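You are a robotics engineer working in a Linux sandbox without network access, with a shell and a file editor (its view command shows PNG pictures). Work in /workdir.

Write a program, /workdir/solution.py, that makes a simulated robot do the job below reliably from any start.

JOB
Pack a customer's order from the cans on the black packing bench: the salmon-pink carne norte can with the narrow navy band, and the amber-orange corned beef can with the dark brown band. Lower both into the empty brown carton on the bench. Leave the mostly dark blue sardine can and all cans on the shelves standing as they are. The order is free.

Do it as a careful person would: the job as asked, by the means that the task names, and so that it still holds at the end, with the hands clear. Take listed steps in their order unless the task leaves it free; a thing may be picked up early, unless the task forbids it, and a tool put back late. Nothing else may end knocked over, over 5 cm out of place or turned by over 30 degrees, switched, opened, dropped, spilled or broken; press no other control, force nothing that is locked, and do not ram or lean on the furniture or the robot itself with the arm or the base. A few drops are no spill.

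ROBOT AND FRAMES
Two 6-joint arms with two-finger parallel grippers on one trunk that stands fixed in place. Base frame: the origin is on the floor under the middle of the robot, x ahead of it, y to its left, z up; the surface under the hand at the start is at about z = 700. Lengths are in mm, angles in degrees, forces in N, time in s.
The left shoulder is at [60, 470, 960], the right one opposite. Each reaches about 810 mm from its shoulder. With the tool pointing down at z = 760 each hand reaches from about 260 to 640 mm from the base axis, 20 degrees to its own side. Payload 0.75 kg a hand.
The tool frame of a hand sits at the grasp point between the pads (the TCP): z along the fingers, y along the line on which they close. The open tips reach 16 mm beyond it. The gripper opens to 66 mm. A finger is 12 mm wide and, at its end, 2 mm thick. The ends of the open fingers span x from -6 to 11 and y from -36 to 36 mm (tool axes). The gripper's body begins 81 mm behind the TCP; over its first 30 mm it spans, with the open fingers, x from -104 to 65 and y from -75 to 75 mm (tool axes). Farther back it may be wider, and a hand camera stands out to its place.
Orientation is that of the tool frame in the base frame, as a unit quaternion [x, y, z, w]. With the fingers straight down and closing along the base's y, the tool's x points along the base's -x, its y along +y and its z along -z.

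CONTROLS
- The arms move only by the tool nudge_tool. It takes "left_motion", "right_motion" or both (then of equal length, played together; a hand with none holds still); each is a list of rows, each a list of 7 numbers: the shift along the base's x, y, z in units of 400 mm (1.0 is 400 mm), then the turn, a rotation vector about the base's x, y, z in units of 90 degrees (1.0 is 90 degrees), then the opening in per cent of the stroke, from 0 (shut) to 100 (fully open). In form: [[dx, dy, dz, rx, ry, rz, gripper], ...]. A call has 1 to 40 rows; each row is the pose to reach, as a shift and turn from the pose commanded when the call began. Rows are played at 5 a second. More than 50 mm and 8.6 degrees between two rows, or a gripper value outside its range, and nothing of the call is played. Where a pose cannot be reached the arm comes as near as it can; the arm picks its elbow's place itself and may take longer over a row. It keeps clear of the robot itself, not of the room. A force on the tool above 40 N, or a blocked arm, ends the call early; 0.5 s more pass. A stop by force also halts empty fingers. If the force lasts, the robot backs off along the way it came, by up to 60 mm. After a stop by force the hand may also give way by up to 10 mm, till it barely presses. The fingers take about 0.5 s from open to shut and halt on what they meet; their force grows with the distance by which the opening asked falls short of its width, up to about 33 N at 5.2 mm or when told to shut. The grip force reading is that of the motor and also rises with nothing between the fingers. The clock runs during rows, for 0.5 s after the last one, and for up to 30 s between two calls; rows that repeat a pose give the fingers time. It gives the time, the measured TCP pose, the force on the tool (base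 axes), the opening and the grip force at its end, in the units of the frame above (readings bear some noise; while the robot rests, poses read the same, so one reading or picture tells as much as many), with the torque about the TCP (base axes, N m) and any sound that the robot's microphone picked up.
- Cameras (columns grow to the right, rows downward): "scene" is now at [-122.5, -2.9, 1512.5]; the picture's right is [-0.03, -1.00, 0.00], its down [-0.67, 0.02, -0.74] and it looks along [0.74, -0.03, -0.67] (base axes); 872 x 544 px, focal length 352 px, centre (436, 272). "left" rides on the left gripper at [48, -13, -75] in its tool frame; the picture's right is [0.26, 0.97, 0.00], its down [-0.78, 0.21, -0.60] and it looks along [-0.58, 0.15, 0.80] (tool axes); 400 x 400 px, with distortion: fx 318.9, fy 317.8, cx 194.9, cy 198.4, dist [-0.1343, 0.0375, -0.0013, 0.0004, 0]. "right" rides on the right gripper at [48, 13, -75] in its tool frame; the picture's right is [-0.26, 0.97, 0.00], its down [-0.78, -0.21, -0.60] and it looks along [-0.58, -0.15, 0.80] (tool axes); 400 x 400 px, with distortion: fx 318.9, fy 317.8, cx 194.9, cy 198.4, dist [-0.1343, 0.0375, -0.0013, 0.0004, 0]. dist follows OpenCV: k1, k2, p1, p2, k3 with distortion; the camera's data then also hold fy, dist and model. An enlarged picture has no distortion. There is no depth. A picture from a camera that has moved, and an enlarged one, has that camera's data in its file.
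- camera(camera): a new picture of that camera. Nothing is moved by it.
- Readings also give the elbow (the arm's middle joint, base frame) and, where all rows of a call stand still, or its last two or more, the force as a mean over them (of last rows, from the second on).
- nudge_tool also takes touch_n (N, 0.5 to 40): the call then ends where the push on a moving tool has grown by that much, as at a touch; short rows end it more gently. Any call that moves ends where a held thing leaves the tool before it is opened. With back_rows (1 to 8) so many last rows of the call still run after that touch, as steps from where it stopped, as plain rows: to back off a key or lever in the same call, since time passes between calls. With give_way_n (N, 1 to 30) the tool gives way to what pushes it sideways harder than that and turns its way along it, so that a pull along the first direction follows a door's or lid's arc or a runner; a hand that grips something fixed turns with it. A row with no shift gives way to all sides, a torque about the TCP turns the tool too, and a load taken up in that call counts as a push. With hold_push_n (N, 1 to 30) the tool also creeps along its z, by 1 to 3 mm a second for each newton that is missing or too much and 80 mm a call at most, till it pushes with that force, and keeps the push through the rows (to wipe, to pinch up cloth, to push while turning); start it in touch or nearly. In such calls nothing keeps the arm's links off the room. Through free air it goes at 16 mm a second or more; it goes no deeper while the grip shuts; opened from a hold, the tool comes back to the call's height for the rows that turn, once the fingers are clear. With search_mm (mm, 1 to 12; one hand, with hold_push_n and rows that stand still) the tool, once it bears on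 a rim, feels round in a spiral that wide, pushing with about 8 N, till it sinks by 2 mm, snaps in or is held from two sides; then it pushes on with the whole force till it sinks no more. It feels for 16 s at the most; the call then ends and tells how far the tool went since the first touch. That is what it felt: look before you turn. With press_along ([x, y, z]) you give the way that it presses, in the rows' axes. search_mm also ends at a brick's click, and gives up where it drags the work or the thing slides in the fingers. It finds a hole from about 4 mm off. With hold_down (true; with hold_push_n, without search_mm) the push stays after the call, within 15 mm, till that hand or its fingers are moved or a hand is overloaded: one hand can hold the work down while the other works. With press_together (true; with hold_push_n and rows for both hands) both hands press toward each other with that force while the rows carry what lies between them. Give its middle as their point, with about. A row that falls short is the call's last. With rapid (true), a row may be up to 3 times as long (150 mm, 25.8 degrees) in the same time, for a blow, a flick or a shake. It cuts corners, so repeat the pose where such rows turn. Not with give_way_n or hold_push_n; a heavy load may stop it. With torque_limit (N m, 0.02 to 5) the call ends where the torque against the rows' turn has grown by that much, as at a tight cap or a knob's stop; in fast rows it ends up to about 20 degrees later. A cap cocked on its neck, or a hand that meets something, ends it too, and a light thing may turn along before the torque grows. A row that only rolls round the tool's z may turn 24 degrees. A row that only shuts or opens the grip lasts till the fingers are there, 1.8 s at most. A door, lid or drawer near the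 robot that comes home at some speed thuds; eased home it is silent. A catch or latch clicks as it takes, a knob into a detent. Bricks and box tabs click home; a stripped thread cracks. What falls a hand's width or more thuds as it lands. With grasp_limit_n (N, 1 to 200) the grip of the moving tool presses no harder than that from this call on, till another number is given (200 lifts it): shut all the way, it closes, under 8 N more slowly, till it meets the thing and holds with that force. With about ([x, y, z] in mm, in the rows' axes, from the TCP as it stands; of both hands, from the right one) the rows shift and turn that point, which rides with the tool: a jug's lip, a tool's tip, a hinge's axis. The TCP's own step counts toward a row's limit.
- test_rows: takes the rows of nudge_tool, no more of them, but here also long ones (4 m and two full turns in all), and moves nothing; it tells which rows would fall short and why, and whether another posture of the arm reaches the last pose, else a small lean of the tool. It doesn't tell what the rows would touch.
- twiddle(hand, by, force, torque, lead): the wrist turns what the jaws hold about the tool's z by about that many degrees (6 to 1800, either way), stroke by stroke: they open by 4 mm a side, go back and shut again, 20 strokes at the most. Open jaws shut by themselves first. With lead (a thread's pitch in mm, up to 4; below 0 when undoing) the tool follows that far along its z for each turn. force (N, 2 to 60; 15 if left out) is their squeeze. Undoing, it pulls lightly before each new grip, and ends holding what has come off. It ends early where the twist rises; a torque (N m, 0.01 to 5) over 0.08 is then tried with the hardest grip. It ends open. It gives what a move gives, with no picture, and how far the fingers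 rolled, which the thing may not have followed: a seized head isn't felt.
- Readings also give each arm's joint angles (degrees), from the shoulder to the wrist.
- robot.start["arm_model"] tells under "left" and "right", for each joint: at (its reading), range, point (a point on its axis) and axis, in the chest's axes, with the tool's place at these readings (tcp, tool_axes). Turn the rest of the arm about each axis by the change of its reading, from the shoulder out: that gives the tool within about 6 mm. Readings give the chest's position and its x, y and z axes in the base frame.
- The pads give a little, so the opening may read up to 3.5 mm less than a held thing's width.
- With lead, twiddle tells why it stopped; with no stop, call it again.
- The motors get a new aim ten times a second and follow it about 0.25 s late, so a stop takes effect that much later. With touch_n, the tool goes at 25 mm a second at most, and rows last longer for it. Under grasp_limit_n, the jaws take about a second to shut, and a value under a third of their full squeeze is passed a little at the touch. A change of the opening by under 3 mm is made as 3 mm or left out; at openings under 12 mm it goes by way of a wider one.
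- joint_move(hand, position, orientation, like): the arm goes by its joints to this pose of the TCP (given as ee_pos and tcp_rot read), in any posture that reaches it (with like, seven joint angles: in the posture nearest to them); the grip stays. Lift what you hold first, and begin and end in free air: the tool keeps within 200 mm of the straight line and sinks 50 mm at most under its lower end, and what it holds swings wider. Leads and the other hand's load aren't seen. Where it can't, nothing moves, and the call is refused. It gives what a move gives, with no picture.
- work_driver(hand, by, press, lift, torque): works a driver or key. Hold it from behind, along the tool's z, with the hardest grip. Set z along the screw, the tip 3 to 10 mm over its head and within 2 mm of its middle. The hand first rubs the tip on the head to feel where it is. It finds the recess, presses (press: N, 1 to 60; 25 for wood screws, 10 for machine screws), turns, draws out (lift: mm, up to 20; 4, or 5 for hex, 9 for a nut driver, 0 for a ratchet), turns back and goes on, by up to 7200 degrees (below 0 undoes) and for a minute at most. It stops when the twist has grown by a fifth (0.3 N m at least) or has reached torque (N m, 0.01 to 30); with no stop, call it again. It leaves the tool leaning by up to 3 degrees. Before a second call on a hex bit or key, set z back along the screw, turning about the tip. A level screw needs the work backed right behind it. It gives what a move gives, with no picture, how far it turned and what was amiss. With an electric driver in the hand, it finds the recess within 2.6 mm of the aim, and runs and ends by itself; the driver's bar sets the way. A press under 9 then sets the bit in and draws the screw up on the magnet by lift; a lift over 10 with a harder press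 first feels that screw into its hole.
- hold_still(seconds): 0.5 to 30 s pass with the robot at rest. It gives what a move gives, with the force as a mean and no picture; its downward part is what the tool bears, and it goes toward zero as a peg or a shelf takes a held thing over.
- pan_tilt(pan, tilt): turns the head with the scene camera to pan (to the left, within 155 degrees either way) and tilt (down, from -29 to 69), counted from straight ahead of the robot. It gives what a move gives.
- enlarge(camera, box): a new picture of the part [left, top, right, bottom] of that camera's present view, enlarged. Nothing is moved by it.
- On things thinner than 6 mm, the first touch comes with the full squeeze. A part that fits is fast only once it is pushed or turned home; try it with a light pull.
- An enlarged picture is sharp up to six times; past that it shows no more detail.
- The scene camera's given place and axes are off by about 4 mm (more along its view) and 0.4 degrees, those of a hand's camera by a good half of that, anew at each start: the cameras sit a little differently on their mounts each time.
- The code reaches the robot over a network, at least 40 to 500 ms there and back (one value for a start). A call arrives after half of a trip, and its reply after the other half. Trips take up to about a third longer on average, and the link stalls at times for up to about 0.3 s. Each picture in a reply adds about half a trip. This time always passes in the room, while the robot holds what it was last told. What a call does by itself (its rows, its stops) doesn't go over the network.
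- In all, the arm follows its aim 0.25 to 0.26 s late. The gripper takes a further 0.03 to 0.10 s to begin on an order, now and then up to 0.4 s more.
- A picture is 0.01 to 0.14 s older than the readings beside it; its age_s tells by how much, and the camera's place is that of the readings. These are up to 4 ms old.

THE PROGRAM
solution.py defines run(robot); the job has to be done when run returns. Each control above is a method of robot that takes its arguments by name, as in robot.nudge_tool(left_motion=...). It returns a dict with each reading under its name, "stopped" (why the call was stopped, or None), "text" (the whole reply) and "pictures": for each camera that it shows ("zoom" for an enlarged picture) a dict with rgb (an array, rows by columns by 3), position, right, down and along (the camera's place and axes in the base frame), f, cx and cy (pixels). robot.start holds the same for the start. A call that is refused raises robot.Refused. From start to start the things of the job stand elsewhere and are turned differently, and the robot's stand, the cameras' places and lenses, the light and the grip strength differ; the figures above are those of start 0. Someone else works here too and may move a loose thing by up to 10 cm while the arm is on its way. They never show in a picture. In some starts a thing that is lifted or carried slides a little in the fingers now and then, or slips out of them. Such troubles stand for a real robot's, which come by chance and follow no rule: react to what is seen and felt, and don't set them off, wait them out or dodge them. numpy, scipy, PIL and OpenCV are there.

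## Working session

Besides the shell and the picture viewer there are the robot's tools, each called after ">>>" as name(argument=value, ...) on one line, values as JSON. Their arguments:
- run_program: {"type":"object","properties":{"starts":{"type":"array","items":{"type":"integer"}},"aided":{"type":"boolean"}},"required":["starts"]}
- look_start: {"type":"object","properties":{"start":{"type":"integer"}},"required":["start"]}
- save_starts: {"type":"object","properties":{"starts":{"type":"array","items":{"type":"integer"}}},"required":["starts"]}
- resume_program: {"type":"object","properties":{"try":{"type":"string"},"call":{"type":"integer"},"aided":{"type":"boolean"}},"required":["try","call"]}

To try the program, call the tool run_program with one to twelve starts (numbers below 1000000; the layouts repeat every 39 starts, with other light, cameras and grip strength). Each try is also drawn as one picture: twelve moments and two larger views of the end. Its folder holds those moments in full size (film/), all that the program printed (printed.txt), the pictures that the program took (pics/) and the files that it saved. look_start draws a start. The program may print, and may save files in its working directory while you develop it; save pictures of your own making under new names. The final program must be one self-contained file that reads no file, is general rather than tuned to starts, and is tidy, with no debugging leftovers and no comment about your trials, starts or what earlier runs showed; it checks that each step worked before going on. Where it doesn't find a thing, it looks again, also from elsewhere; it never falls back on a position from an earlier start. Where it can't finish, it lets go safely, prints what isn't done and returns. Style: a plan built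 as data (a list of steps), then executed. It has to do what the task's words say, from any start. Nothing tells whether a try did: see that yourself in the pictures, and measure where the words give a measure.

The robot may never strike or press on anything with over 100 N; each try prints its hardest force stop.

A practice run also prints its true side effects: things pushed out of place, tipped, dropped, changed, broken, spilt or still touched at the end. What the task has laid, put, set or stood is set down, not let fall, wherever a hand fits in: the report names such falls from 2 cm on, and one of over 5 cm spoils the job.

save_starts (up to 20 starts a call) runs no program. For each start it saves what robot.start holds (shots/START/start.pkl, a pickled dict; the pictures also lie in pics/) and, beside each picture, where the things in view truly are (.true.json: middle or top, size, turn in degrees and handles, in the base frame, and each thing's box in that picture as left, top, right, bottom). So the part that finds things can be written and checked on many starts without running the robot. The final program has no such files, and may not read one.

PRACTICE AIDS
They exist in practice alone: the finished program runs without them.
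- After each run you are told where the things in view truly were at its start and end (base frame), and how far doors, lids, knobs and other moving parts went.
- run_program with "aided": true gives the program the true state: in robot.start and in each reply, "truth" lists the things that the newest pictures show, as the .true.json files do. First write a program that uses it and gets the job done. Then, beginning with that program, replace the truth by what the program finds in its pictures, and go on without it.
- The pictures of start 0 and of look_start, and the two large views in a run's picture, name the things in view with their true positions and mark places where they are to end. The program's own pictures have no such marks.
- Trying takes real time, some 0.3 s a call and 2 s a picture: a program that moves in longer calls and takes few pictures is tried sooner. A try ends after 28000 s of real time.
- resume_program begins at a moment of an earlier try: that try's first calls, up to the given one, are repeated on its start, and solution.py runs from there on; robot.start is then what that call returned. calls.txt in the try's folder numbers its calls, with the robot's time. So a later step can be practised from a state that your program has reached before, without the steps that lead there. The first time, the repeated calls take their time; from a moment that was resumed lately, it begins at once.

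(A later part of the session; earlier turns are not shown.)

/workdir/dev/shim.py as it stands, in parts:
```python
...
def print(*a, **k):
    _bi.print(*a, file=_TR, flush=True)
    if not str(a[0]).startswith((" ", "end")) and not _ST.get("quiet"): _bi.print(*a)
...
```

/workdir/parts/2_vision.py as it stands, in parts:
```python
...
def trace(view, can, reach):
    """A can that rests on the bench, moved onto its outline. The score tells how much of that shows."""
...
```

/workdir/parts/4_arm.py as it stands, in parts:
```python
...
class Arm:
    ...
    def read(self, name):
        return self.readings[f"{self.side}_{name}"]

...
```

>>> run_program(starts=[41,52,53,54,55,56,57,58,79,81,87,89])

```text
start 41: the program ran to its end; ended at 183 s after 125 calls; force stops 0; side effects: none; picture: runs/022_start41/film.png
truly, at the start (base frame, mm): carne norte can middle [525.0, 224.0, 744.0], turned -93.0 degrees; can carton top [436.0, -26.0, 704.0], turned -90.0 degrees; corned beef can middle [637.0, -336.0, 744.0], turned -92.0 degrees; can carton front flap middle [317.0, -34.0, 833.0], turned to 252.0 degrees (shut 0.0, open 130.0); can carton right flap middle [440.0, -217.0, 838.0], turned to 232.0 degrees (shut 0.0, open 130.0); can carton left flap middle [411.0, 162.0, 833.0], turned to 245.0 degrees (shut 0.0, open 130.0); can carton back flap middle [524.0, -6.0, 835.0], turned to 245.0 degrees (shut 0.0, open 130.0); can carton middle [414.0, -40.0, 786.0], turned -90.0 degrees
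truly, at the end (base frame, mm): carne norte can middle [438.0, 29.0, 748.0], turned -70.0 degrees; can carton top [437.0, -26.0, 704.0], turned -90.0 degrees; corned beef can middle [446.0, -87.0, 748.0], turned -112.0 degrees
truly, parts that move: can carton front flap turns from 0 (shut) to 130 (open) degrees: 252 at the start, 252 to 252 on the way, 252 at the end; can carton right flap turns from 0 (shut) to 130 (open) degrees: 232 at the start, 232 to 232 on the way, 232 at the end; can carton left flap turns from 0 (shut) to 130 (open) degrees: 245 at the start, 245 to 245 on the way, 245 at the end; can carton back flap turns from 0 (shut) to 130 (open) degrees: 245 at the start, 245 to 245 on the way, 245 at the end; snack carton front flap turns from 0 (shut) to 130 (open) degrees: 250 at the start, 250 to 250 on the way, 250 at the end; snack carton left flap turns from 0 (shut) to 130 (open) degrees: 250 at the start, 250 to 250 on the way, 250 at the end; snack carton right flap turns from 0 (shut) to 130 (open) degrees: 184 at the start, 184 to 184 on the way, 184 at the end
The carne norte can: it is no longer where it was.
The carne norte can stands in the carton.
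The corned beef can stands in the carton.

start 52: the program ran to its end; ended at 347 s after 223 calls; force stops 0; side effects: none; picture: runs/022_start52/film.png
truly, at the start (base frame, mm): carne norte can middle [581.0, 206.0, 744.0], turned 163.0 degrees; can carton top [436.0, -26.0, 704.0], turned -90.0 degrees; corned beef can middle [549.0, -282.0, 744.0], turned 176.0 degrees; can carton front flap middle [317.0, -34.0, 833.0], turned to 252.0 degrees (shut 0.0, open 130.0); can carton right flap middle [440.0, -217.0, 838.0], turned to 232.0 degrees (shut 0.0, open 130.0); can carton back flap middle [524.0, -6.0, 835.0], turned to 245.0 degrees (shut 0.0, open 130.0); can carton middle [414.0, -40.0, 786.0], turned -90.0 degrees; can carton left flap middle [411.0, 162.0, 833.0], turned to 245.0 degrees (shut 0.0, open 130.0); marker pen middle [580.0, 650.0, 709.0], turned -65.0 degrees
truly, at the end (base frame, mm): carne norte can middle [451.0, 27.0, 748.0], turned -142.0 degrees; can carton top [437.0, -26.0, 704.0], turned -90.0 degrees; corned beef can middle [441.0, -83.0, 748.0], turned -32.0 degrees
truly, parts that move: can carton front flap turns from 0 (shut) to 130 (open) degrees: 252 at the start, 252 to 252 on the way, 252 at the end; can carton right flap turns from 0 (shut) to 130 (open) degrees: 232 at the start, 232 to 232 on the way, 232 at the end; can carton back flap turns from 0 (shut) to 130 (open) degrees: 245 at the start, 245 to 245 on the way, 245 at the end; can carton left flap turns from 0 (shut) to 130 (open) degrees: 245 at the start, 245 to 245 on the way, 245 at the end; snack carton front flap turns from 0 (shut) to 130 (open) degrees: 250 at the start, 250 to 250 on the way, 250 at the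 end; snack carton right flap turns from 0 (shut) to 130 (open) degrees: 184 at the start, 184 to 184 on the way, 184 at the end
The corned beef can: it has slipped out of the fingers.
The corned beef can: it has slipped out of the fingers.
The corned beef can: it is still on the bench.
The carne norte can stands in the carton.
The corned beef can stands in the carton.

start 53: the program ran to its end; ended at 206 s after 132 calls; force stops 0; side effects: none; picture: runs/022_start53/film.png
truly, at the start (base frame, mm): carne norte can middle [480.0, 251.0, 744.0], turned 131.0 degrees; can carton top [386.0, -26.0, 704.0], turned -90.0 degrees; corned beef can middle [538.0, -372.0, 744.0], turned 113.0 degrees; can carton right flap middle [390.0, -217.0, 838.0], turned to 232.0 degrees (shut 0.0, open 130.0); can carton front flap middle [267.0, -34.0, 833.0], turned to 252.0 degrees (shut 0.0, open 130.0); can carton left flap middle [361.0, 162.0, 833.0], turned to 245.0 degrees (shut 0.0, open 130.0); can carton back flap middle [474.0, -6.0, 835.0], turned to 245.0 degrees (shut 0.0, open 130.0); can carton middle [364.0, -40.0, 786.0], turned -90.0 degrees
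truly, at the end (base frame, mm): carne norte can middle [406.0, 34.0, 748.0], turned 96.0 degrees; can carton top [387.0, -26.0, 704.0], turned -90.0 degrees; corned beef can middle [400.0, -94.0, 748.0], turned 143.0 degrees
truly, parts that move: can carton right flap turns from 0 (shut) to 130 (open) degrees: 232 at the start, 232 to 232 on the way, 232 at the end; can carton front flap turns from 0 (shut) to 130 (open) degrees: 252 at the start, 252 to 252 on the way, 252 at the end; can carton left flap turns from 0 (shut) to 130 (open) degrees: 245 at the start, 245 to 245 on the way, 245 at the end; can carton back flap turns from 0 (shut) to 130 (open) degrees: 245 at the start, 245 to 245 on the way, 245 at the end; snack carton front flap turns from 0 (shut) to 130 (open) degrees: 250 at the start, 250 to 250 on the way, 250 at the end; snack carton left flap turns from 0 (shut) to 130 (open) degrees: 250 at the start, 250 to 250 on the way, 250 at the end; snack carton right flap turns from 0 (shut) to 130 (open) degrees: 184 at the start, 184 to 184 on the way, 184 at the end
The carne norte can: it is no longer where it was.
The carne norte can stands in the carton.
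The corned beef can stands in the carton.

start 54: the program ran to its end; ended at 149 s after 111 calls; force stops 0; side effects: none; picture: runs/022_start54/film.png
truly, at the start (base frame, mm): carne norte can middle [656.0, 187.0, 744.0], turned -142.0 degrees; corned beef can middle [649.0, -352.0, 744.0], turned 4.0 degrees; can carton front flap middle [367.0, -85.0, 833.0], turned to 252.0 degrees (shut 0.0, open 130.0); can carton right flap middle [490.0, -268.0, 838.0], turned to 232.0 degrees (shut 0.0, open 130.0); can carton middle [464.0, -90.0, 786.0], turned -90.0 degrees; can carton back flap middle [574.0, -56.0, 835.0], turned to 245.0 degrees (shut 0.0, open 130.0); can carton left flap middle [461.0, 112.0, 833.0], turned to 245.0 degrees (shut 0.0, open 130.0); marker pen middle [630.0, 600.0, 709.0], turned -65.0 degrees
truly, at the end (base frame, mm): carne norte can middle [505.0, -18.0, 748.0], turned -157.0 degrees; can carton top [487.0, -77.0, 704.0], turned -90.0 degrees; corned beef can middle [509.0, -137.0, 748.0], turned -2.0 degrees
truly, parts that move: can carton front flap turns from 0 (shut) to 130 (open) degrees: 252 at the start, 252 to 252 on the way, 252 at the end; can carton right flap turns from 0 (shut) to 130 (open) degrees: 232 at the start, 232 to 232 on the way, 232 at the end; can carton back flap turns from 0 (shut) to 130 (open) degrees: 245 at the start, 245 to 245.1 on the way, 245.1 at the end; can carton left flap turns from 0 (shut) to 130 (open) degrees: 245 at the start, 245 to 245 on the way, 245 at the end; snack carton front flap turns from 0 (shut) to 130 (open) degrees: 250 at the start, 250 to 250 on the way, 250 at the end; snack carton left flap turns from 0 (shut) to 130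 (open) degrees: 250 at the start, 250 to 250 on the way, 250 at the end; snack carton right flap turns from 0 (shut) to 130 (open) degrees: 184 at the start, 184 to 184 on the way, 184 at the end
The carne norte can stands in the carton.
The corned beef can stands in the carton.

start 55: the program ran to its end; ended at 428 s after 294 calls; force stops 0; side effects: none; picture: runs/022_start55/film.png
truly, at the start (base frame, mm): carne norte can middle [509.0, 333.0, 744.0], turned -85.0 degrees; can carton top [437.0, 23.0, 704.0], turned -90.0 degrees; corned beef can middle [615.0, -323.0, 744.0], turned 26.0 degrees; can carton front flap middle [317.0, 15.0, 833.0], turned to 252.0 degrees (shut 0.0, open 130.0); can carton left flap middle [411.0, 212.0, 833.0], turned to 245.0 degrees (shut 0.0, open 130.0); can carton right flap middle [440.0, -168.0, 838.0], turned to 232.0 degrees (shut 0.0, open 130.0); can carton back flap middle [524.0, 44.0, 835.0], turned to 245.0 degrees (shut 0.0, open 130.0); can carton middle [414.0, 10.0, 786.0], turned -90.0 degrees
truly, at the end (base frame, mm): carne norte can middle [427.0, 80.0, 748.0], turned 112.0 degrees; corned beef can middle [456.0, -37.0, 748.0], turned 43.0 degrees
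truly, parts that move: can carton front flap turns from 0 (shut) to 130 (open) degrees: 252 at the start, 252 to 252 on the way, 252 at the end; can carton left flap turns from 0 (shut) to 130 (open) degrees: 245 at the start, 245 to 245 on the way, 245 at the end; can carton right flap turns from 0 (shut) to 130 (open) degrees: 232 at the start, 232 to 232 on the way, 232 at the end; can carton back flap turns from 0 (shut) to 130 (open) degrees: 245 at the start, 245 to 245 on the way, 245 at the end; snack carton front flap turns from 0 (shut) to 130 (open) degrees: 250 at the start, 250 to 250 on the way, 250 at the end; snack carton left flap turns from 0 (shut) to 130 (open) degrees: 250 at the start, 250 to 250 on the way, 250 at the end; snack carton right flap turns from 0 (shut) to 130 (open) degrees: 184 at the start, 184 to 184 on the way, 184 at the end
The carne norte can: it has slipped out of the fingers.
The carne norte can: it is still on the bench.
The carne norte can: it has slipped out of the fingers.
The carne norte can: it is still on the bench.
The carne norte can: it has slipped out of the fingers.
The carne norte can stands in the carton.
The corned beef can stands in the carton.

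start 56: the program ran to its end; ended at 169 s after 125 calls; force stops 0; side effects: none; picture: runs/022_start56/film.png
truly, at the start (base frame, mm): carne norte can middle [581.0, 317.0, 744.0], turned -134.0 degrees; can carton top [436.0, -26.0, 704.0], turned -90.0 degrees; corned beef can middle [641.0, -276.0, 744.0], turned 61.0 degrees; can carton left flap middle [411.0, 162.0, 833.0], turned to 245.0 degrees (shut 0.0, open 130.0); can carton right flap middle [440.0, -217.0, 838.0], turned to 232.0 degrees (shut 0.0, open 130.0); can carton front flap middle [317.0, -34.0, 833.0], turned to 252.0 degrees (shut 0.0, open 130.0); can carton back flap middle [524.0, -6.0, 835.0], turned to 245.0 degrees (shut 0.0, open 130.0); can carton middle [414.0, -40.0, 786.0], turned -90.0 degrees
truly, at the end (base frame, mm): carne norte can middle [457.0, 30.0, 748.0], turned -71.0 degrees; corned beef can middle [453.0, -72.0, 748.0], turned 53.0 degrees
truly, parts that move: can carton left flap turns from 0 (shut) to 130 (open) degrees: 245 at the start, 245 to 245 on the way, 245 at the end; can carton right flap turns from 0 (shut) to 130 (open) degrees: 232 at the start, 232 to 232 on the way, 232 at the end; can carton front flap turns from 0 (shut) to 130 (open) degrees: 252 at the start, 252 to 252 on the way, 252 at the end; can carton back flap turns from 0 (shut) to 130 (open) degrees: 245 at the start, 245 to 245 on the way, 245 at the end; snack carton front flap turns from 0 (shut) to 130 (open) degrees: 250 at the start, 250 to 250 on the way, 250 at the end; snack carton left flap turns from 0 (shut) to 130 (open) degrees: 250 at the start, 250 to 250 on the way, 250 at the end; snack carton right flap turns from 0 (shut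) to 130 (open) degrees: 184 at the start, 184 to 184 on the way, 184 at the end
The carne norte can: it is no longer where it was.
The carne norte can stands in the carton.
The corned beef can stands in the carton.

start 57: the program ran to its end; ended at 184 s after 126 calls; force stops 0; side effects: none; picture: runs/022_start57/film.png
truly, at the start (base frame, mm): carne norte can middle [464.0, 353.0, 744.0], turned 19.0 degrees; can carton top [387.0, 23.0, 704.0], turned -90.0 degrees; corned beef can middle [621.0, -255.0, 744.0], turned -160.0 degrees; can carton front flap middle [267.0, 15.0, 833.0], turned to 252.0 degrees (shut 0.0, open 130.0); can carton right flap middle [390.0, -168.0, 838.0], turned to 232.0 degrees (shut 0.0, open 130.0); can carton left flap middle [361.0, 212.0, 833.0], turned to 245.0 degrees (shut 0.0, open 130.0); can carton back flap middle [474.0, 44.0, 835.0], turned to 245.0 degrees (shut 0.0, open 130.0); can carton middle [364.0, 10.0, 786.0], turned -90.0 degrees
truly, at the end (base frame, mm): carne norte can middle [388.0, 81.0, 748.0], turned -22.0 degrees; can carton top [387.0, 23.0, 704.0], turned -90.0 degrees; corned beef can middle [408.0, -35.0, 748.0], turned 177.0 degrees; tomato sardine can middle [500.0, 480.0, 744.0], turned -90.0 degrees
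truly, parts that move: can carton front flap turns from 0 (shut) to 130 (open) degrees: 252 at the start, 252 to 252 on the way, 252 at the end; can carton right flap turns from 0 (shut) to 130 (open) degrees: 232 at the start, 232 to 232 on the way, 232 at the end; can carton left flap turns from 0 (shut) to 130 (open) degrees: 245 at the start, 245 to 245 on the way, 245 at the end; can carton back flap turns from 0 (shut) to 130 (open) degrees: 245 at the start, 245 to 245 on the way, 245 at the end; snack carton front flap turns from 0 (shut) to 130 (open) degrees: 250 at the start, 250 to 250 on the way, 250 at the end; snack carton left flap turns from 0 (shut) to 130 (open) degrees: 250 at the start, 250 to 250 on the way, 250 at the end; snack carton right flap turns from 0 (shut) to 130 (open) degrees: 184 at the start, 184 to 184 on the way, 184 at the end
The carne norte can: it is no longer where it was.
The carne norte can stands in the carton.
The corned beef can stands in the carton.

start 58: the program ran to its end; ended at 177 s after 141 calls; force stops 0; side effects: none; picture: runs/022_start58/film.png
truly, at the start (base frame, mm): carne norte can middle [610.0, 305.0, 744.0], turned -56.0 degrees; can carton top [436.0, -26.0, 704.0], turned -90.0 degrees; corned beef can middle [602.0, -369.0, 744.0], turned 179.0 degrees; can carton front flap middle [317.0, -34.0, 833.0], turned to 252.0 degrees (shut 0.0, open 130.0); can carton right flap middle [440.0, -217.0, 838.0], turned to 232.0 degrees (shut 0.0, open 130.0); can carton back flap middle [524.0, -6.0, 835.0], turned to 245.0 degrees (shut 0.0, open 130.0); can carton middle [414.0, -40.0, 786.0], turned -90.0 degrees; can carton left flap middle [411.0, 162.0, 833.0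], turned to 245.0 degrees (shut 0.0, open 130.0)
truly, at the end (base frame, mm): carne norte can middle [435.0, -17.0, 748.0], turned -139.0 degrees; corned beef can middle [421.0, -88.0, 748.0], turned -67.0 degrees
truly, parts that move: can carton front flap turns from 0 (shut) to 130 (open) degrees: 252 at the start, 252 to 252 on the way, 252 at the end; can carton right flap turns from 0 (shut) to 130 (open) degrees: 232 at the start, 232 to 232 on the way, 232 at the end; can carton back flap turns from 0 (shut) to 130 (open) degrees: 245 at the start, 245 to 245 on the way, 245 at the end; can carton left flap turns from 0 (shut) to 130 (open) degrees: 245 at the start, 245 to 245 on the way, 245 at the end; snack carton front flap turns from 0 (shut) to 130 (open) degrees: 250 at the start, 250 to 250 on the way, 250 at the end; snack carton left flap turns from 0 (shut) to 130 (open) degrees: 250 at the start, 250 to 250 on the way, 250 at the end; snack carton right flap turns from 0 (shut) to 130 (open) degrees: 184 at the start, 184 to 184 on the way, 184 at the end
The carne norte can: it is no longer where it was.
The carne norte can: something is in its way down.
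The carne norte can stands in the carton.
The corned beef can stands in the carton.

start 79: the program ran to its end; ended at 152 s after 110 calls; force stops 0; side effects: none; picture: runs/022_start79/film.png
truly, at the start (base frame, mm): carne norte can middle [618.0, 235.0, 744.0], turned -118.0 degrees; corned beef can middle [580.0, -245.0, 744.0], turned -80.0 degrees; can carton front flap middle [367.0, 15.0, 833.0], turned to 252.0 degrees (shut 0.0, open 130.0); can carton right flap middle [490.0, -168.0, 838.0], turned to 232.0 degrees (shut 0.0, open 130.0); can carton middle [464.0, 10.0, 786.0], turned -90.0 degrees; can carton back flap middle [574.0, 44.0, 835.0], turned to 245.0 degrees (shut 0.0, open 130.0); can carton left flap middle [461.0, 212.0, 833.0], turned to 245.0 degrees (shut 0.0, open 130.0)
truly, at the end (base frame, mm): carne norte can middle [513.0, 108.0, 748.0], turned -23.0 degrees; can carton top [487.0, 23.0, 704.0], turned -90.0 degrees; corned beef can middle [521.0, -38.0, 748.0], turned -143.0 degrees
truly, parts that move: can carton front flap turns from 0 (shut) to 130 (open) degrees: 252 at the start, 252 to 252 on the way, 252 at the end; can carton right flap turns from 0 (shut) to 130 (open) degrees: 232 at the start, 232 to 232 on the way, 232 at the end; can carton back flap turns from 0 (shut) to 130 (open) degrees: 245 at the start, 245 to 245.1 on the way, 245.1 at the end; can carton left flap turns from 0 (shut) to 130 (open) degrees: 245 at the start, 245 to 245 on the way, 245 at the end; snack carton front flap turns from 0 (shut) to 130 (open) degrees: 250 at the start, 250 to 250 on the way, 250 at the end; snack carton right flap turns from 0 (shut) to 130 (open) degrees: 184 at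 the start, 184 to 184 on the way, 184 at the end
The carne norte can stands in the carton.
The corned beef can stands in the carton.

start 81: the program ran to its end; ended at 157 s after 117 calls; force stops 0; side effects: none; picture: runs/022_start81/film.png
truly, at the start (base frame, mm): carne norte can middle [633.0, 283.0, 744.0], turned 124.0 degrees; can carton top [486.0, -77.0, 704.0], turned -90.0 degrees; corned beef can middle [648.0, -320.0, 744.0], turned 38.0 degrees; can carton right flap middle [490.0, -268.0, 838.0], turned to 232.0 degrees (shut 0.0, open 130.0); can carton front flap middle [367.0, -85.0, 833.0], turned to 252.0 degrees (shut 0.0, open 130.0); can carton back flap middle [574.0, -56.0, 835.0], turned to 245.0 degrees (shut 0.0, open 130.0); can carton middle [464.0, -90.0, 786.0], turned -90.0 degrees; can carton left flap middle [461.0, 112.0, 833.0], turned to 245.0 degrees (shut 0.0, open 130.0)
truly, at the end (base frame, mm): carne norte can middle [511.0, -22.0, 748.0], turned 67.0 degrees; corned beef can middle [497.0, -135.0, 748.0], turned 40.0 degrees
truly, parts that move: can carton right flap turns from 0 (shut) to 130 (open) degrees: 232 at the start, 232 to 232.1 on the way, 232.1 at the end; can carton front flap turns from 0 (shut) to 130 (open) degrees: 252 at the start, 252 to 252.1 on the way, 252.1 at the end; can carton back flap turns from 0 (shut) to 130 (open) degrees: 245 at the start, 245 to 245.1 on the way, 245.1 at the end; can carton left flap turns from 0 (shut) to 130 (open) degrees: 245 at the start, 245 to 245.1 on the way, 245.1 at the end; snack carton front flap turns from 0 (shut) to 130 (open) degrees: 250 at the start, 250 to 250 on the way, 250 at the end; snack carton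 right flap turns from 0 (shut) to 130 (open) degrees: 184 at the start, 184 to 184 on the way, 184 at the end; snack carton left flap turns from 0 (shut) to 130 (open) degrees: 250 at the start, 250 to 250 on the way, 250 at the end
The carne norte can stands in the carton.
The corned beef can stands in the carton.

start 87: the program ran to its end; ended at 347 s after 260 calls; force stops 0; side effects: none; picture: runs/022_start87/film.png
truly, at the start (base frame, mm): carne norte can middle [521.0, 307.0, 744.0], turned 85.0 degrees; can carton top [437.0, 23.0, 704.0], turned -90.0 degrees; corned beef can middle [592.0, -305.0, 744.0], turned -114.0 degrees; can carton left flap middle [411.0, 212.0, 833.0], turned to 245.0 degrees (shut 0.0, open 130.0); can carton front flap middle [317.0, 15.0, 833.0], turned to 252.0 degrees (shut 0.0, open 130.0); can carton right flap middle [440.0, -168.0, 838.0], turned to 232.0 degrees (shut 0.0, open 130.0); can carton back flap middle [524.0, 44.0, 835.0], turned to 245.0 degrees (shut 0.0, open 130.0); can carton middle [414.0, 10.0, 786.0], turned -90.0 degrees
truly, at the end (base frame, mm): carne norte can middle [432.0, 81.0, 748.0], turned 105.0 degrees; can carton top [437.0, 23.0, 704.0], turned -90.0 degrees; corned beef can middle [454.0, -39.0, 748.0], turned 70.0 degrees
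truly, parts that move: can carton left flap turns from 0 (shut) to 130 (open) degrees: 245 at the start, 245 to 245 on the way, 245 at the end; can carton front flap turns from 0 (shut) to 130 (open) degrees: 252 at the start, 252 to 252 on the way, 252 at the end; can carton right flap turns from 0 (shut) to 130 (open) degrees: 232 at the start, 232 to 232 on the way, 232 at the end; can carton back flap turns from 0 (shut) to 130 (open) degrees: 245 at the start, 245 to 245 on the way, 245 at the end; snack carton front flap turns from 0 (shut) to 130 (open) degrees: 250 at the start, 250 to 250 on the way, 250 at the end; snack carton right flap turns from 0 (shut) to 130 (open) degrees: 184 at the start, 184 to 184 on the way, 184 at the end
The corned beef can: it has slipped out of the fingers.
The corned beef can: it has slipped out of the fingers.
The corned beef can: it is still on the bench.
The corned beef can: it is still on the bench.
The carne norte can stands in the carton.
The corned beef can stands in the carton.

start 89: the program ran to its end; ended at 136 s after 109 calls; force stops 0; side effects: none; picture: runs/022_start89/film.png
truly, at the start (base frame, mm): carne norte can middle [547.0, 136.0, 744.0], turned 49.0 degrees; can carton top [386.0, -77.0, 704.0], turned -90.0 degrees; corned beef can middle [477.0, -420.0, 744.0], turned 24.0 degrees; can carton right flap middle [390.0, -268.0, 838.0], turned to 232.0 degrees (shut 0.0, open 130.0); can carton left flap middle [361.0, 112.0, 833.0], turned to 245.0 degrees (shut 0.0, open 130.0); can carton front flap middle [267.0, -85.0, 833.0], turned to 252.0 degrees (shut 0.0, open 130.0); can carton back flap middle [474.0, -56.0, 835.0], turned to 245.0 degrees (shut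 0.0, open 130.0); can carton middle [364.0, -90.0, 786.0], turned -90.0 degrees
truly, at the end (base frame, mm): carne norte can middle [415.0, -21.0, 748.0], turned 116.0 degrees; corned beef can middle [381.0, -136.0, 748.0], turned 94.0 degrees
truly, parts that move: can carton right flap turns from 0 (shut) to 130 (open) degrees: 232 at the start, 232 to 232 on the way, 232 at the end; can carton left flap turns from 0 (shut) to 130 (open) degrees: 245 at the start, 245 to 245 on the way, 245 at the end; can carton front flap turns from 0 (shut) to 130 (open) degrees: 252 at the start, 252 to 252 on the way, 252 at the end; can carton back flap turns from 0 (shut) to 130 (open) degrees: 245 at the start, 245 to 245 on the way, 245 at the end; snack carton front flap turns from 0 (shut) to 130 (open) degrees: 250 at the start, 250 to 250 on the way, 250 at the end; snack carton right flap turns from 0 (shut) to 130 (open) degrees: 184 at the start, 184 to 184 on the way, 184 at the end
The carne norte can stands in the carton.
The corned beef can stands in the carton.
```

```bash
cd /workdir && python dev/sumry.py 022_start52 022_start55 022_start58 022_start87 && awk '/^carry carne/{f=1} f{print} /^release carne/{exit}' runs/022_start58/trace.txt | cut -c1-170
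```

```text
== 022_start52
 carn rel(146,237) 0.89 | az-65 l20 r0 clr 20 cost 19 >> az-10 l20 r-0 clr 22  [16.3 59.9]
 corn rel(118,-256) 0.68 | az75 l15 r0 clr 25 cost 25 !lift: it has slipped out of the
 corn rel(114,-329) lying -100 0.58 | az80 l35 r6 clr 20 cost 106 !lift: it has slipped out of the
 corn rel(130,-345) lying -87 0.39 search rel(115,-354) lying -88 0.66 | az92 l35 r0 clr 24 cost 105 >> az-23 l-53 r-0 clr 32  [ -10.1 -328.6] !inspect: it is still on the bench.
 corn rel(-6,-317) 0.70 | az60 l10 r0 clr 32 cost 27 >> az25 l8 r1 clr 13  [  3.7 -60. ]
== 022_start55
 carn rel(77,314) 0.83 | az-50 l15 r0 clr 32 cost 14 !lift: it has slipped out of the
 carn rel(-8,281) lying -154 0.71 | az26 l-20 r-6 clr 20 cost 164 >> az96 l-21 r0 clr 25  [ -8.2 430.9] !inspect: it is still on the bench.
 carn rel(-6,427) lying -84 0.84 | az-84 l-45 r0 clr 22 cost 112 !lift: it has slipped out of the
 carn rel(-8,432) lying -86 0.83 | az94 l35 r6 clr 20 cost 113 >> az-32 l-53 r-0 clr 29  [-32.7 407.3] !inspect: it is still on the bench.
 carn rel(-36,405) 0.92 | az50 l10 r-0 clr 32 cost 24 !lift: it has slipped out of the
 carn rel(-56,418) 0.92 | az60 l10 r0 clr 32 cost 31 >> az-40 l7 r-0 clr 20  [-7.  60.1]
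 corn rel(178,-349) 0.77 | az-5 l20 r-0 clr 32 cost 19 >> az15 l17 r-0 clr 13  [ 18.8 -60.4]
== 022_start58
 carn rel(181,334) 0.76 | az0 l20 r0 clr 29 cost 10 !line_up: it is no longer where it 
 carn rel(121,374) 0.86 | az45 l20 r-0 clr 26 cost 18 >> az-20 l19 r1 clr 20  [13.4 59.7] !lower: something is in its way d >> az-40 l17 r0 clr 16  [ 0.4 15. ]
 corn rel(163,-344) 0.74 | az10 l5 r-0 clr 32 cost 44 >> az125 l3 r1 clr 6  [-17.4 -59.6]
== 022_start87
 carn rel(83,285) 0.91 | az-60 l15 r0 clr 29 cost 15 >> az-35 l14 r-0 clr 20  [-3.6 60. ]
 corn rel(155,-327) 0.75 | az15 l15 r-0 clr 32 cost 21 !lift: it has slipped out of the
 corn rel(80,-257) lying 133 0.65 | az-47 l-5 r12 clr 20 cost 191 !lift: it has slipped out of the
 corn rel(156,-202) lying 126 0.51 | az-54 l-10 r18 clr 15 cost 209 >> az-64 l-10 r-0 clr 26  [ 130.9 -326.5] !inspect: it is still on the bench.
 corn rel(124,-327) lying 117 0.64 | az-63 l40 r0 clr 22 cost 104 >> az-13 l-50 r0 clr 28  [ -25.5 -327.2] !inspect: it is still on the bench.
 corn rel(-6,-322) 0.79 | az75 l15 r0 clr 32 cost 29 >> az0 l13 r-1 clr 20  [ 15.6 -60.1]
carry carne norte can t65
   setdown [452.  27. 776.] az-20 l19 r1 clr 20 cost 6 rel [13.4 59.7]
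   t67.3 go [558. 339. 978.] az45 l19 r3 err [ 1.3 -0.6 -0.2] F [  1.    1.3 -10.8] w 52.5/24  
   t71.6 go [427.  28. 978.] az-20 l19 r1 err [ 0.4  2.  20.2] F [-14.8  21.4  -8.6] w 52.5/24  
   t72.6 go [427.  28. 978.] az-20 l19 r1 err [ 0.2 -1.1 -0.1] F [-12.8  18.6  -6.9] w 52.5/24  
   lid score 0.87 d [ 0.9 -0.6 -0.4] tilt [-1.3  0.5]
enter carne norte can t73
   follow score 0.49 d [-3.8  1.9  0. ] dhead 0
   calib twist [ 0.8 -0.6 -0.5] shift [ 5.2  2.1 -1.8] tcp [ 5.2  2.1 -1.8]
   t75.9 go [452.  27. 876.] az-20 l19 r1 err [-3.   2.6  0.9] F [-12.   14.6   1.7] w 52.5/25  
   lid score 0.92 d [-0.4  0.2 -0.1] tilt [ 0.1 -0. ]
   follow score 0.42 d [0.8 0.4 0. ] dhead 0
   calib twist [ 0.8 -0.6 -0.5] shift [ 5.9  2.5 -1.8] tcp [ 5.9  2.5 -1.8]
lower carne norte can t76
   t77.2 go [452.  27. 859.] az-20 l19 r1 err [-0.5  0.2 -1.1] F [-12.6  15.9   0.2] w 52.5/24  
   t78.1 go [452.  27. 840.] az-20 l19 r1 err [ 1.9 -2.6  5.7] F [ 2.6 -3.8  4.7] w 52.5/24  
   lid score 0.93 d [ 0.2 -0.4  0.1] tilt [0.  0.1]
The carne norte can: something is in its way down.
lift carne norte can t78
   t80.9 go [454.  24. 978.] az-20 l20 r0 err [  0.7  -0.4 -34.8] F [ 4.6 -7.  -8.2] w 52.2/23  
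   lid score 0.83 d [-0.6 -0.4 -1.1] tilt [-0.8 -0.8]
carry carne norte can t81
   setdown [438. -16. 778.] az-40 l17 r0 clr 16 cost 25 rel [ 0.4 15. ]
   t83.6 go [454.  24. 978.] az-20 l20 r1 err [ 1.  -0.3  0.3] F [ 0.8 -0.4 -9.7] w 52.2/23  
   t85.3 go [413. -16. 978.] az-40 l20 r-1 err [ 0.8 -1.4  4.3] F [ 19.9 -28.1   4.2] w 52.2/24  
   lid score 0.80 d [-0.1  0.3  0. ] tilt [-0.3 -0.4]
enter carne norte can t85
   follow score 0.45 d [ 0.  -1.9  0. ] dhead 0
   calib twist [ 0.9 -0.6 -0.5] shift [ 5.9  0.6 -1.8] tcp [ 5.9  0.6 -1.8]
   t88.6 go [438. -16. 878.] az-40 l17 r0 err [-5.9  5.2 23.3] F [-14.4  20.7  -1.7] w 52.2/23  
   t89.5 go [438. -16. 878.] az-40 l19 r-0 err [0.5 0.5 0.1] F [-13.2  19.   -0.2] w 52.2/23  
   lid score 0.88 d [ 0.2  0.1 -0.2] tilt [0.2 0.3]
   follow score 0.41 d [0. 0. 0.] dhead 0
   calib twist [ 0.9 -0.6 -0.5] shift [ 5.9  0.6 -1.8] tcp [ 5.9  0.6 -1.8]
lower carne norte can t90
   t90.9 go [438. -16. 860.] az-40 l19 r-0 err [ 2.5 -2.6  4.9] F [ 2.7 -3.9  5.2] w 52.2/23  
   t91.8 go [438. -16. 847.] az-40 l17 r0 err [-1.5  2.4 -4.6] F [-15.5  21.8  -0.7] w 52.2/24  
   t92.8 go [438. -16. 824.] az-40 l17 r0 err [-0.4  1.2 -0.6] F [-14.8  20.5   1.4] w 52.2/24  
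   t93.7 go [438. -16. 805.] az-40 l16 r0 err [ 1.1 -0.9  2.8] F [-8.6 12.5  3.2] w 52.2/23  
   t94.7 go [438. -16. 792.] az-40 l17 r0 err [ 2.  -2.4  3. ] F [ 3.8 -4.4  3.1] w 52.2/23  
   t95.7 go [438. -16. 792.] az-40 l17 r-0 err [-1.4  0.9 -5.2] F [ 6.1 -7.1  0.8] w 52.2/24  
   t96.6 go [438. -16. 781.] az-40 l17 r0 err [-1.7  1.4  1.5] F [-9.9 14.3  3.3] w 52.2/23  
   t97.6 go [438. -16. 778.] az-40 l17 r0 err [-1.3  0.6 -1.2] F [-14.8  18.2   3.4] w 52.2/24  
   t98.5 go [438. -16. 772.] az-40 l16 r0 err [ 0.5 -1.4  4.8] F [-14.7  18.5   6.1] w 52.2/23  
   t99.5 go [438. -16. 772.] az-40 l17 r0 err [ 2.1 -3.3  4.8] F [-3.7  3.3  8.9] w 52.2/24  
   lid score 0.88 d [ 0.6 -0.1  0.2] tilt [ 1.  -0.3]
release carne norte can t100
```

```bash
cd /workdir && cat > dev/sinks.py <<'EOF'
import sys,re,glob,numpy as np
rows=[]
for pat in sys.argv[1:]:
  for d in sorted(glob.glob('/workdir/runs/'+pat)):
    try: L=open(d+'/trace.txt').read().split('\n')
    except: continue
    st=''; blk=[]; sz=None; z=None
    def flush():
        if st=='lower' and len(blk)>1:
            print(d.split('/')[-1][:12].ljust(12),'end %+5.1f'%(blk[-1][1]-sz),' '.join('%4.0f/%4.1f F%4.1f|'%(b[0],b[2],b[3]) for b in blk[-4:]))
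    for l in L:
        m=re.match(r'([a-z_]+) (carne|corned)',l)
        if m: flush(); st=m.group(1); blk=[]
        m=re.match(r'   setdown \[(.*?)\]',l)
        if m: sz=float(m.group(1).split()[2])
        m=re.match(r'   t[\d.]+ go \[(.*?)\].*err \[(.*?)\] F \[(.*?)\]',l)
        if m:
            g,e,f=[float(x.split()[2]) for x in m.groups()]
            if z is not None: blk.append((z-g,g+e,z-(g+e),f))
            z=g+e
EOF
python dev/sinks.py '016*' '017*' '02*'
```

```text
016_start2   end  +0.2    5/ 4.9 F 4.6|    5/ 5.8 F 5.0|    4/ 3.0 F 7.6|    5/ 0.2 F12.1|
016_start2   end  +1.8    5/ 7.4 F 3.8|    5/ 6.6 F 4.1|    4/-0.5 F 8.1|    5/ 0.1 F12.4|
017_start39  end  -8.2    4/ 3.9 F 3.8|    6/ 7.6 F 4.2|    5/ 4.9 F 5.5|    5/ 0.3 F10.0|
017_start39  end  +2.7   14/13.6 F 3.7|    4/ 4.7 F 3.5|    5/ 5.3 F 4.0|    6/ 1.8 F 8.8|
017_start40  end  +5.7   17/17.0 F 3.6|    4/ 4.6 F 3.6|    6/ 3.9 F 6.4|    5/ 0.2 F 9.2|
017_start40  end  +6.0   17/13.3 F 3.9|    4/ 6.8 F 2.1|    5/ 3.4 F 3.4|    4/ 1.4 F 7.7|
017_start42  end  -0.3    6/ 9.9 F 2.8|    5/ 4.7 F 1.8|    5/ 0.0 F 5.4|    5/ 0.2 F 8.1|
017_start42  end  +1.5   18/17.7 F 3.2|    5/ 4.6 F 3.9|    5/ 5.4 F 3.7|    6/ 3.1 F 8.0|
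017_start43  end  -1.3    5/ 4.5 F 3.7|    6/ 5.2 F 3.1|    5/ 8.2 F 3.7|    5/ 0.4 F 8.1|
017_start43  end  +1.7   16/17.7 F 1.8|    4/ 5.7 F 2.5|    6/ 4.6 F 5.1|    5/ 0.4 F 9.5|
017_start44  end  +7.0   11/11.5 F 3.3|    5/ 4.8 F 3.4|    5/ 7.3 F 3.9|    5/-0.4 F 8.0|
017_start44  end  +3.0   12/12.9 F 2.5|    5/ 6.2 F 3.5|    5/ 4.7 F 5.3|    5/ 0.2 F10.9|
017_start45  end  -0.1    5/ 4.9 F 4.5|    5/ 4.2 F 6.6|    5/-0.1 F10.6|    5/ 0.0 F13.0|
017_start45  end  -0.3    5/ 5.7 F 3.6|    4/ 4.6 F 4.1|    5/ 3.8 F 7.3|    5/ 0.4 F11.4|
017_start46  end  -2.4    5/ 5.6 F 5.0|    4/ 3.8 F 4.2|    6/ 6.5 F 4.1|    5/ 2.4 F 8.7|
017_start46  end  +0.6    6/ 6.4 F 4.7|    4/ 3.6 F 5.1|    6/ 3.6 F 7.5|    5/ 0.4 F12.8|
017_start47  end  +3.7    5/ 7.1 F 3.2|    6/ 5.6 F 4.4|    4/-0.9 F 7.9|    5/ 0.3 F 8.6|
017_start47  end  +3.1   13/14.1 F 3.2|    4/ 6.0 F 3.3|    5/ 4.7 F 5.3|    5/-0.5 F10.1|
017_start48  end  +1.9   13/12.6 F 3.5|    4/ 4.8 F 3.6|    5/ 5.1 F 3.5|    5/ 2.4 F 8.2|
017_start48  end  +5.0   12/11.0 F 3.9|    5/ 7.1 F 3.5|    4/ 3.3 F 5.5|    5/ 0.0 F 9.6|
017_start49  end  +0.5    6/ 5.8 F 4.1|    5/ 4.8 F 3.6|    5/ 4.6 F 6.5|    5/ 0.8 F11.0|
017_start49  end  +0.5   12/11.2 F 4.0|    5/ 5.0 F 4.1|    4/ 5.6 F 3.3|    6/ 4.3 F 8.9|
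017_start50  end  +1.9    6/ 4.9 F 3.4|    5/ 3.9 F 4.2|    6/ 2.4 F 5.8|    4/-0.6 F10.1|
017_start50  end  -2.0    5/ 6.4 F 4.0|    6/ 6.3 F 3.6|    4/ 3.6 F 7.1|    6/ 0.7 F13.8|
017_start51  end  +1.7    4/ 2.9 F 3.7|    6/ 6.5 F 3.3|    5/ 2.4 F 7.1|    5/-0.1 F11.3|
017_start51  end  +5.1   19/20.4 F 4.3|    5/ 6.0 F 3.7|    4/ 1.9 F 6.6|    5/ 0.2 F10.1|
020_start11  end  +0.3    5/ 6.8 F 5.3|    4/ 3.2 F 8.8|    5/ 2.4 F12.7|    5/ 0.6 F26.5|
020_start11  end  +4.9    5/ 4.7 F 5.7|    5/ 4.3 F 4.2|    5/ 3.6 F 9.5|    4/-0.5 F15.5|
020_start11  end  +5.7   12/13.6 F 3.1|    5/ 7.6 F 1.8|    5/ 2.2 F 4.6|    5/ 0.3 F 7.4|
022_start41  end  +0.6    4/ 5.1 F 3.9|    5/ 5.9 F 3.7|    6/ 2.7 F 5.8|    5/ 0.2 F10.7|
022_start41  end  +3.1   13/12.8 F 4.4|    5/ 4.7 F 4.4|    5/ 5.7 F 2.9|    5/ 1.6 F 9.6|
022_start52  end  -3.3    5/ 4.4 F 4.4|    5/ 7.9 F 3.6|    4/-0.2 F 6.8|    6/ 1.0 F10.7|
022_start52  end  +6.9    5/ 4.7 F 5.1|    5/ 5.2 F 6.5|    5/ 3.8 F 9.2|    5/ 0.2 F13.9|
022_start52  end  +0.8    5/ 8.7 F 2.9|    5/ 4.9 F 5.1|    5/ 0.3 F 9.0|    5/-0.1 F11.4|
022_start53  end  -0.4   10/12.8 F 2.6|    4/ 5.6 F 3.9|    6/ 5.9 F 2.2|    5/ 1.2 F 6.4|
022_start53  end +10.0    4/ 3.4 F 3.6|    4/ 7.4 F 1.0|    6/ 3.6 F 3.5|    4/-0.8 F 7.9|
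022_start54  end  +1.9    5/ 0.8 F 5.9|    6/ 0.6 F 7.5|    2/ 0.7 F 6.6|    5/ 0.3 F 7.7|
022_start54  end  -0.9    5/ 6.8 F 4.0|    4/ 5.9 F 4.4|    5/ 1.2 F 8.2|    5/ 0.0 F11.7|
022_start55  end  +0.9   -0/ 0.3 F 4.7|    5/ 4.6 F 5.1|    6/ 4.6 F 4.7|    5/ 2.1 F11.5|
022_start55  end  -1.2    5/ 3.6 F 5.6|    5/ 5.2 F 5.5|    5/ 4.0 F 8.6|    4/-0.4 F16.7|
022_start55  end  +0.9    5/ 4.0 F 3.5|    5/ 5.1 F 3.8|    5/ 4.0 F 6.0|    6/ 0.8 F10.7|
022_start55  end  +4.8   16/16.5 F 4.1|    5/ 6.4 F 4.0|    5/ 2.5 F 6.7|    5/-0.1 F10.7|
022_start56  end +11.3    9/ 9.7 F 3.6|    5/ 8.1 F 2.6|    5/ 2.3 F 5.4|    5/ 0.4 F 7.2|
022_start56  end  +1.1    5/ 6.0 F 2.8|    5/ 5.0 F 3.1|    5/ 4.7 F 4.4|    4/-0.7 F 9.5|
022_start57  end  +0.0    5/ 6.2 F 4.0|    4/ 3.8 F 3.5|    6/ 3.8 F 6.9|    5/-0.1 F11.2|
022_start57  end  -0.1    6/ 6.6 F 2.8|    5/ 7.9 F 3.5|    5/ 0.1 F 6.9|    5/ 0.1 F10.4|
022_start58  end +69.7   18/19.0 F 0.2|   18/12.2 F 4.7|
022_start58  end  -1.2    6/ 4.3 F 3.3|    4/ 5.7 F 3.4|    5/ 0.0 F 6.1|    5/ 0.0 F 8.9|
022_start58  end  +0.9   18/19.0 F 3.0|    5/ 6.5 F 3.4|    5/ 5.0 F 4.3|    5/ 0.3 F 9.5|
022_start79  end +11.6   17/18.0 F 4.2|   14/13.7 F 3.8|    5/ 5.8 F 2.6|    6/ 2.2 F 7.4|
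022_start79  end  +6.7    5/ 1.2 F 2.8|    5/ 7.7 F 4.5|    5/-0.2 F 6.7|    5/ 0.4 F 9.3|
022_start81  end  -2.0    4/-0.4 F 6.7|    3/ 1.2 F 4.8|    5/-0.3 F 6.4|    5/-0.1 F10.8|
022_start81  end  +5.7    5/ 3.8 F 6.3|    5/-0.1 F10.0|    4/-0.4 F 8.0|    6/ 1.0 F15.8|
022_start87  end  +0.9    5/ 4.8 F 4.8|    5/ 5.3 F 3.8|    6/ 3.7 F 7.7|    5/ 0.1 F11.6|
022_start87  end  +0.8    5/ 5.2 F 3.4|    4/ 3.3 F 6.4|    5/ 0.6 F 9.2|    6/ 0.8 F12.1|
022_start87  end  -5.2    5/ 4.5 F 5.3|    5/ 5.0 F 5.6|    4/ 2.2 F 9.0|    5/ 0.4 F15.7|
022_start87  end +10.0   10/ 9.6 F 3.6|    6/ 5.2 F 3.2|    4/ 4.0 F 3.2|    6/ 2.5 F 9.3|
022_start89  end  +2.7   16/18.5 F 3.8|    6/ 7.2 F 3.3|    5/ 3.1 F 4.2|    4/-0.5 F 7.6|
022_start89  end  +2.0   14/13.6 F 4.5|    5/ 5.5 F 3.8|    4/ 4.3 F 4.2|    5/ 2.1 F10.7|
```

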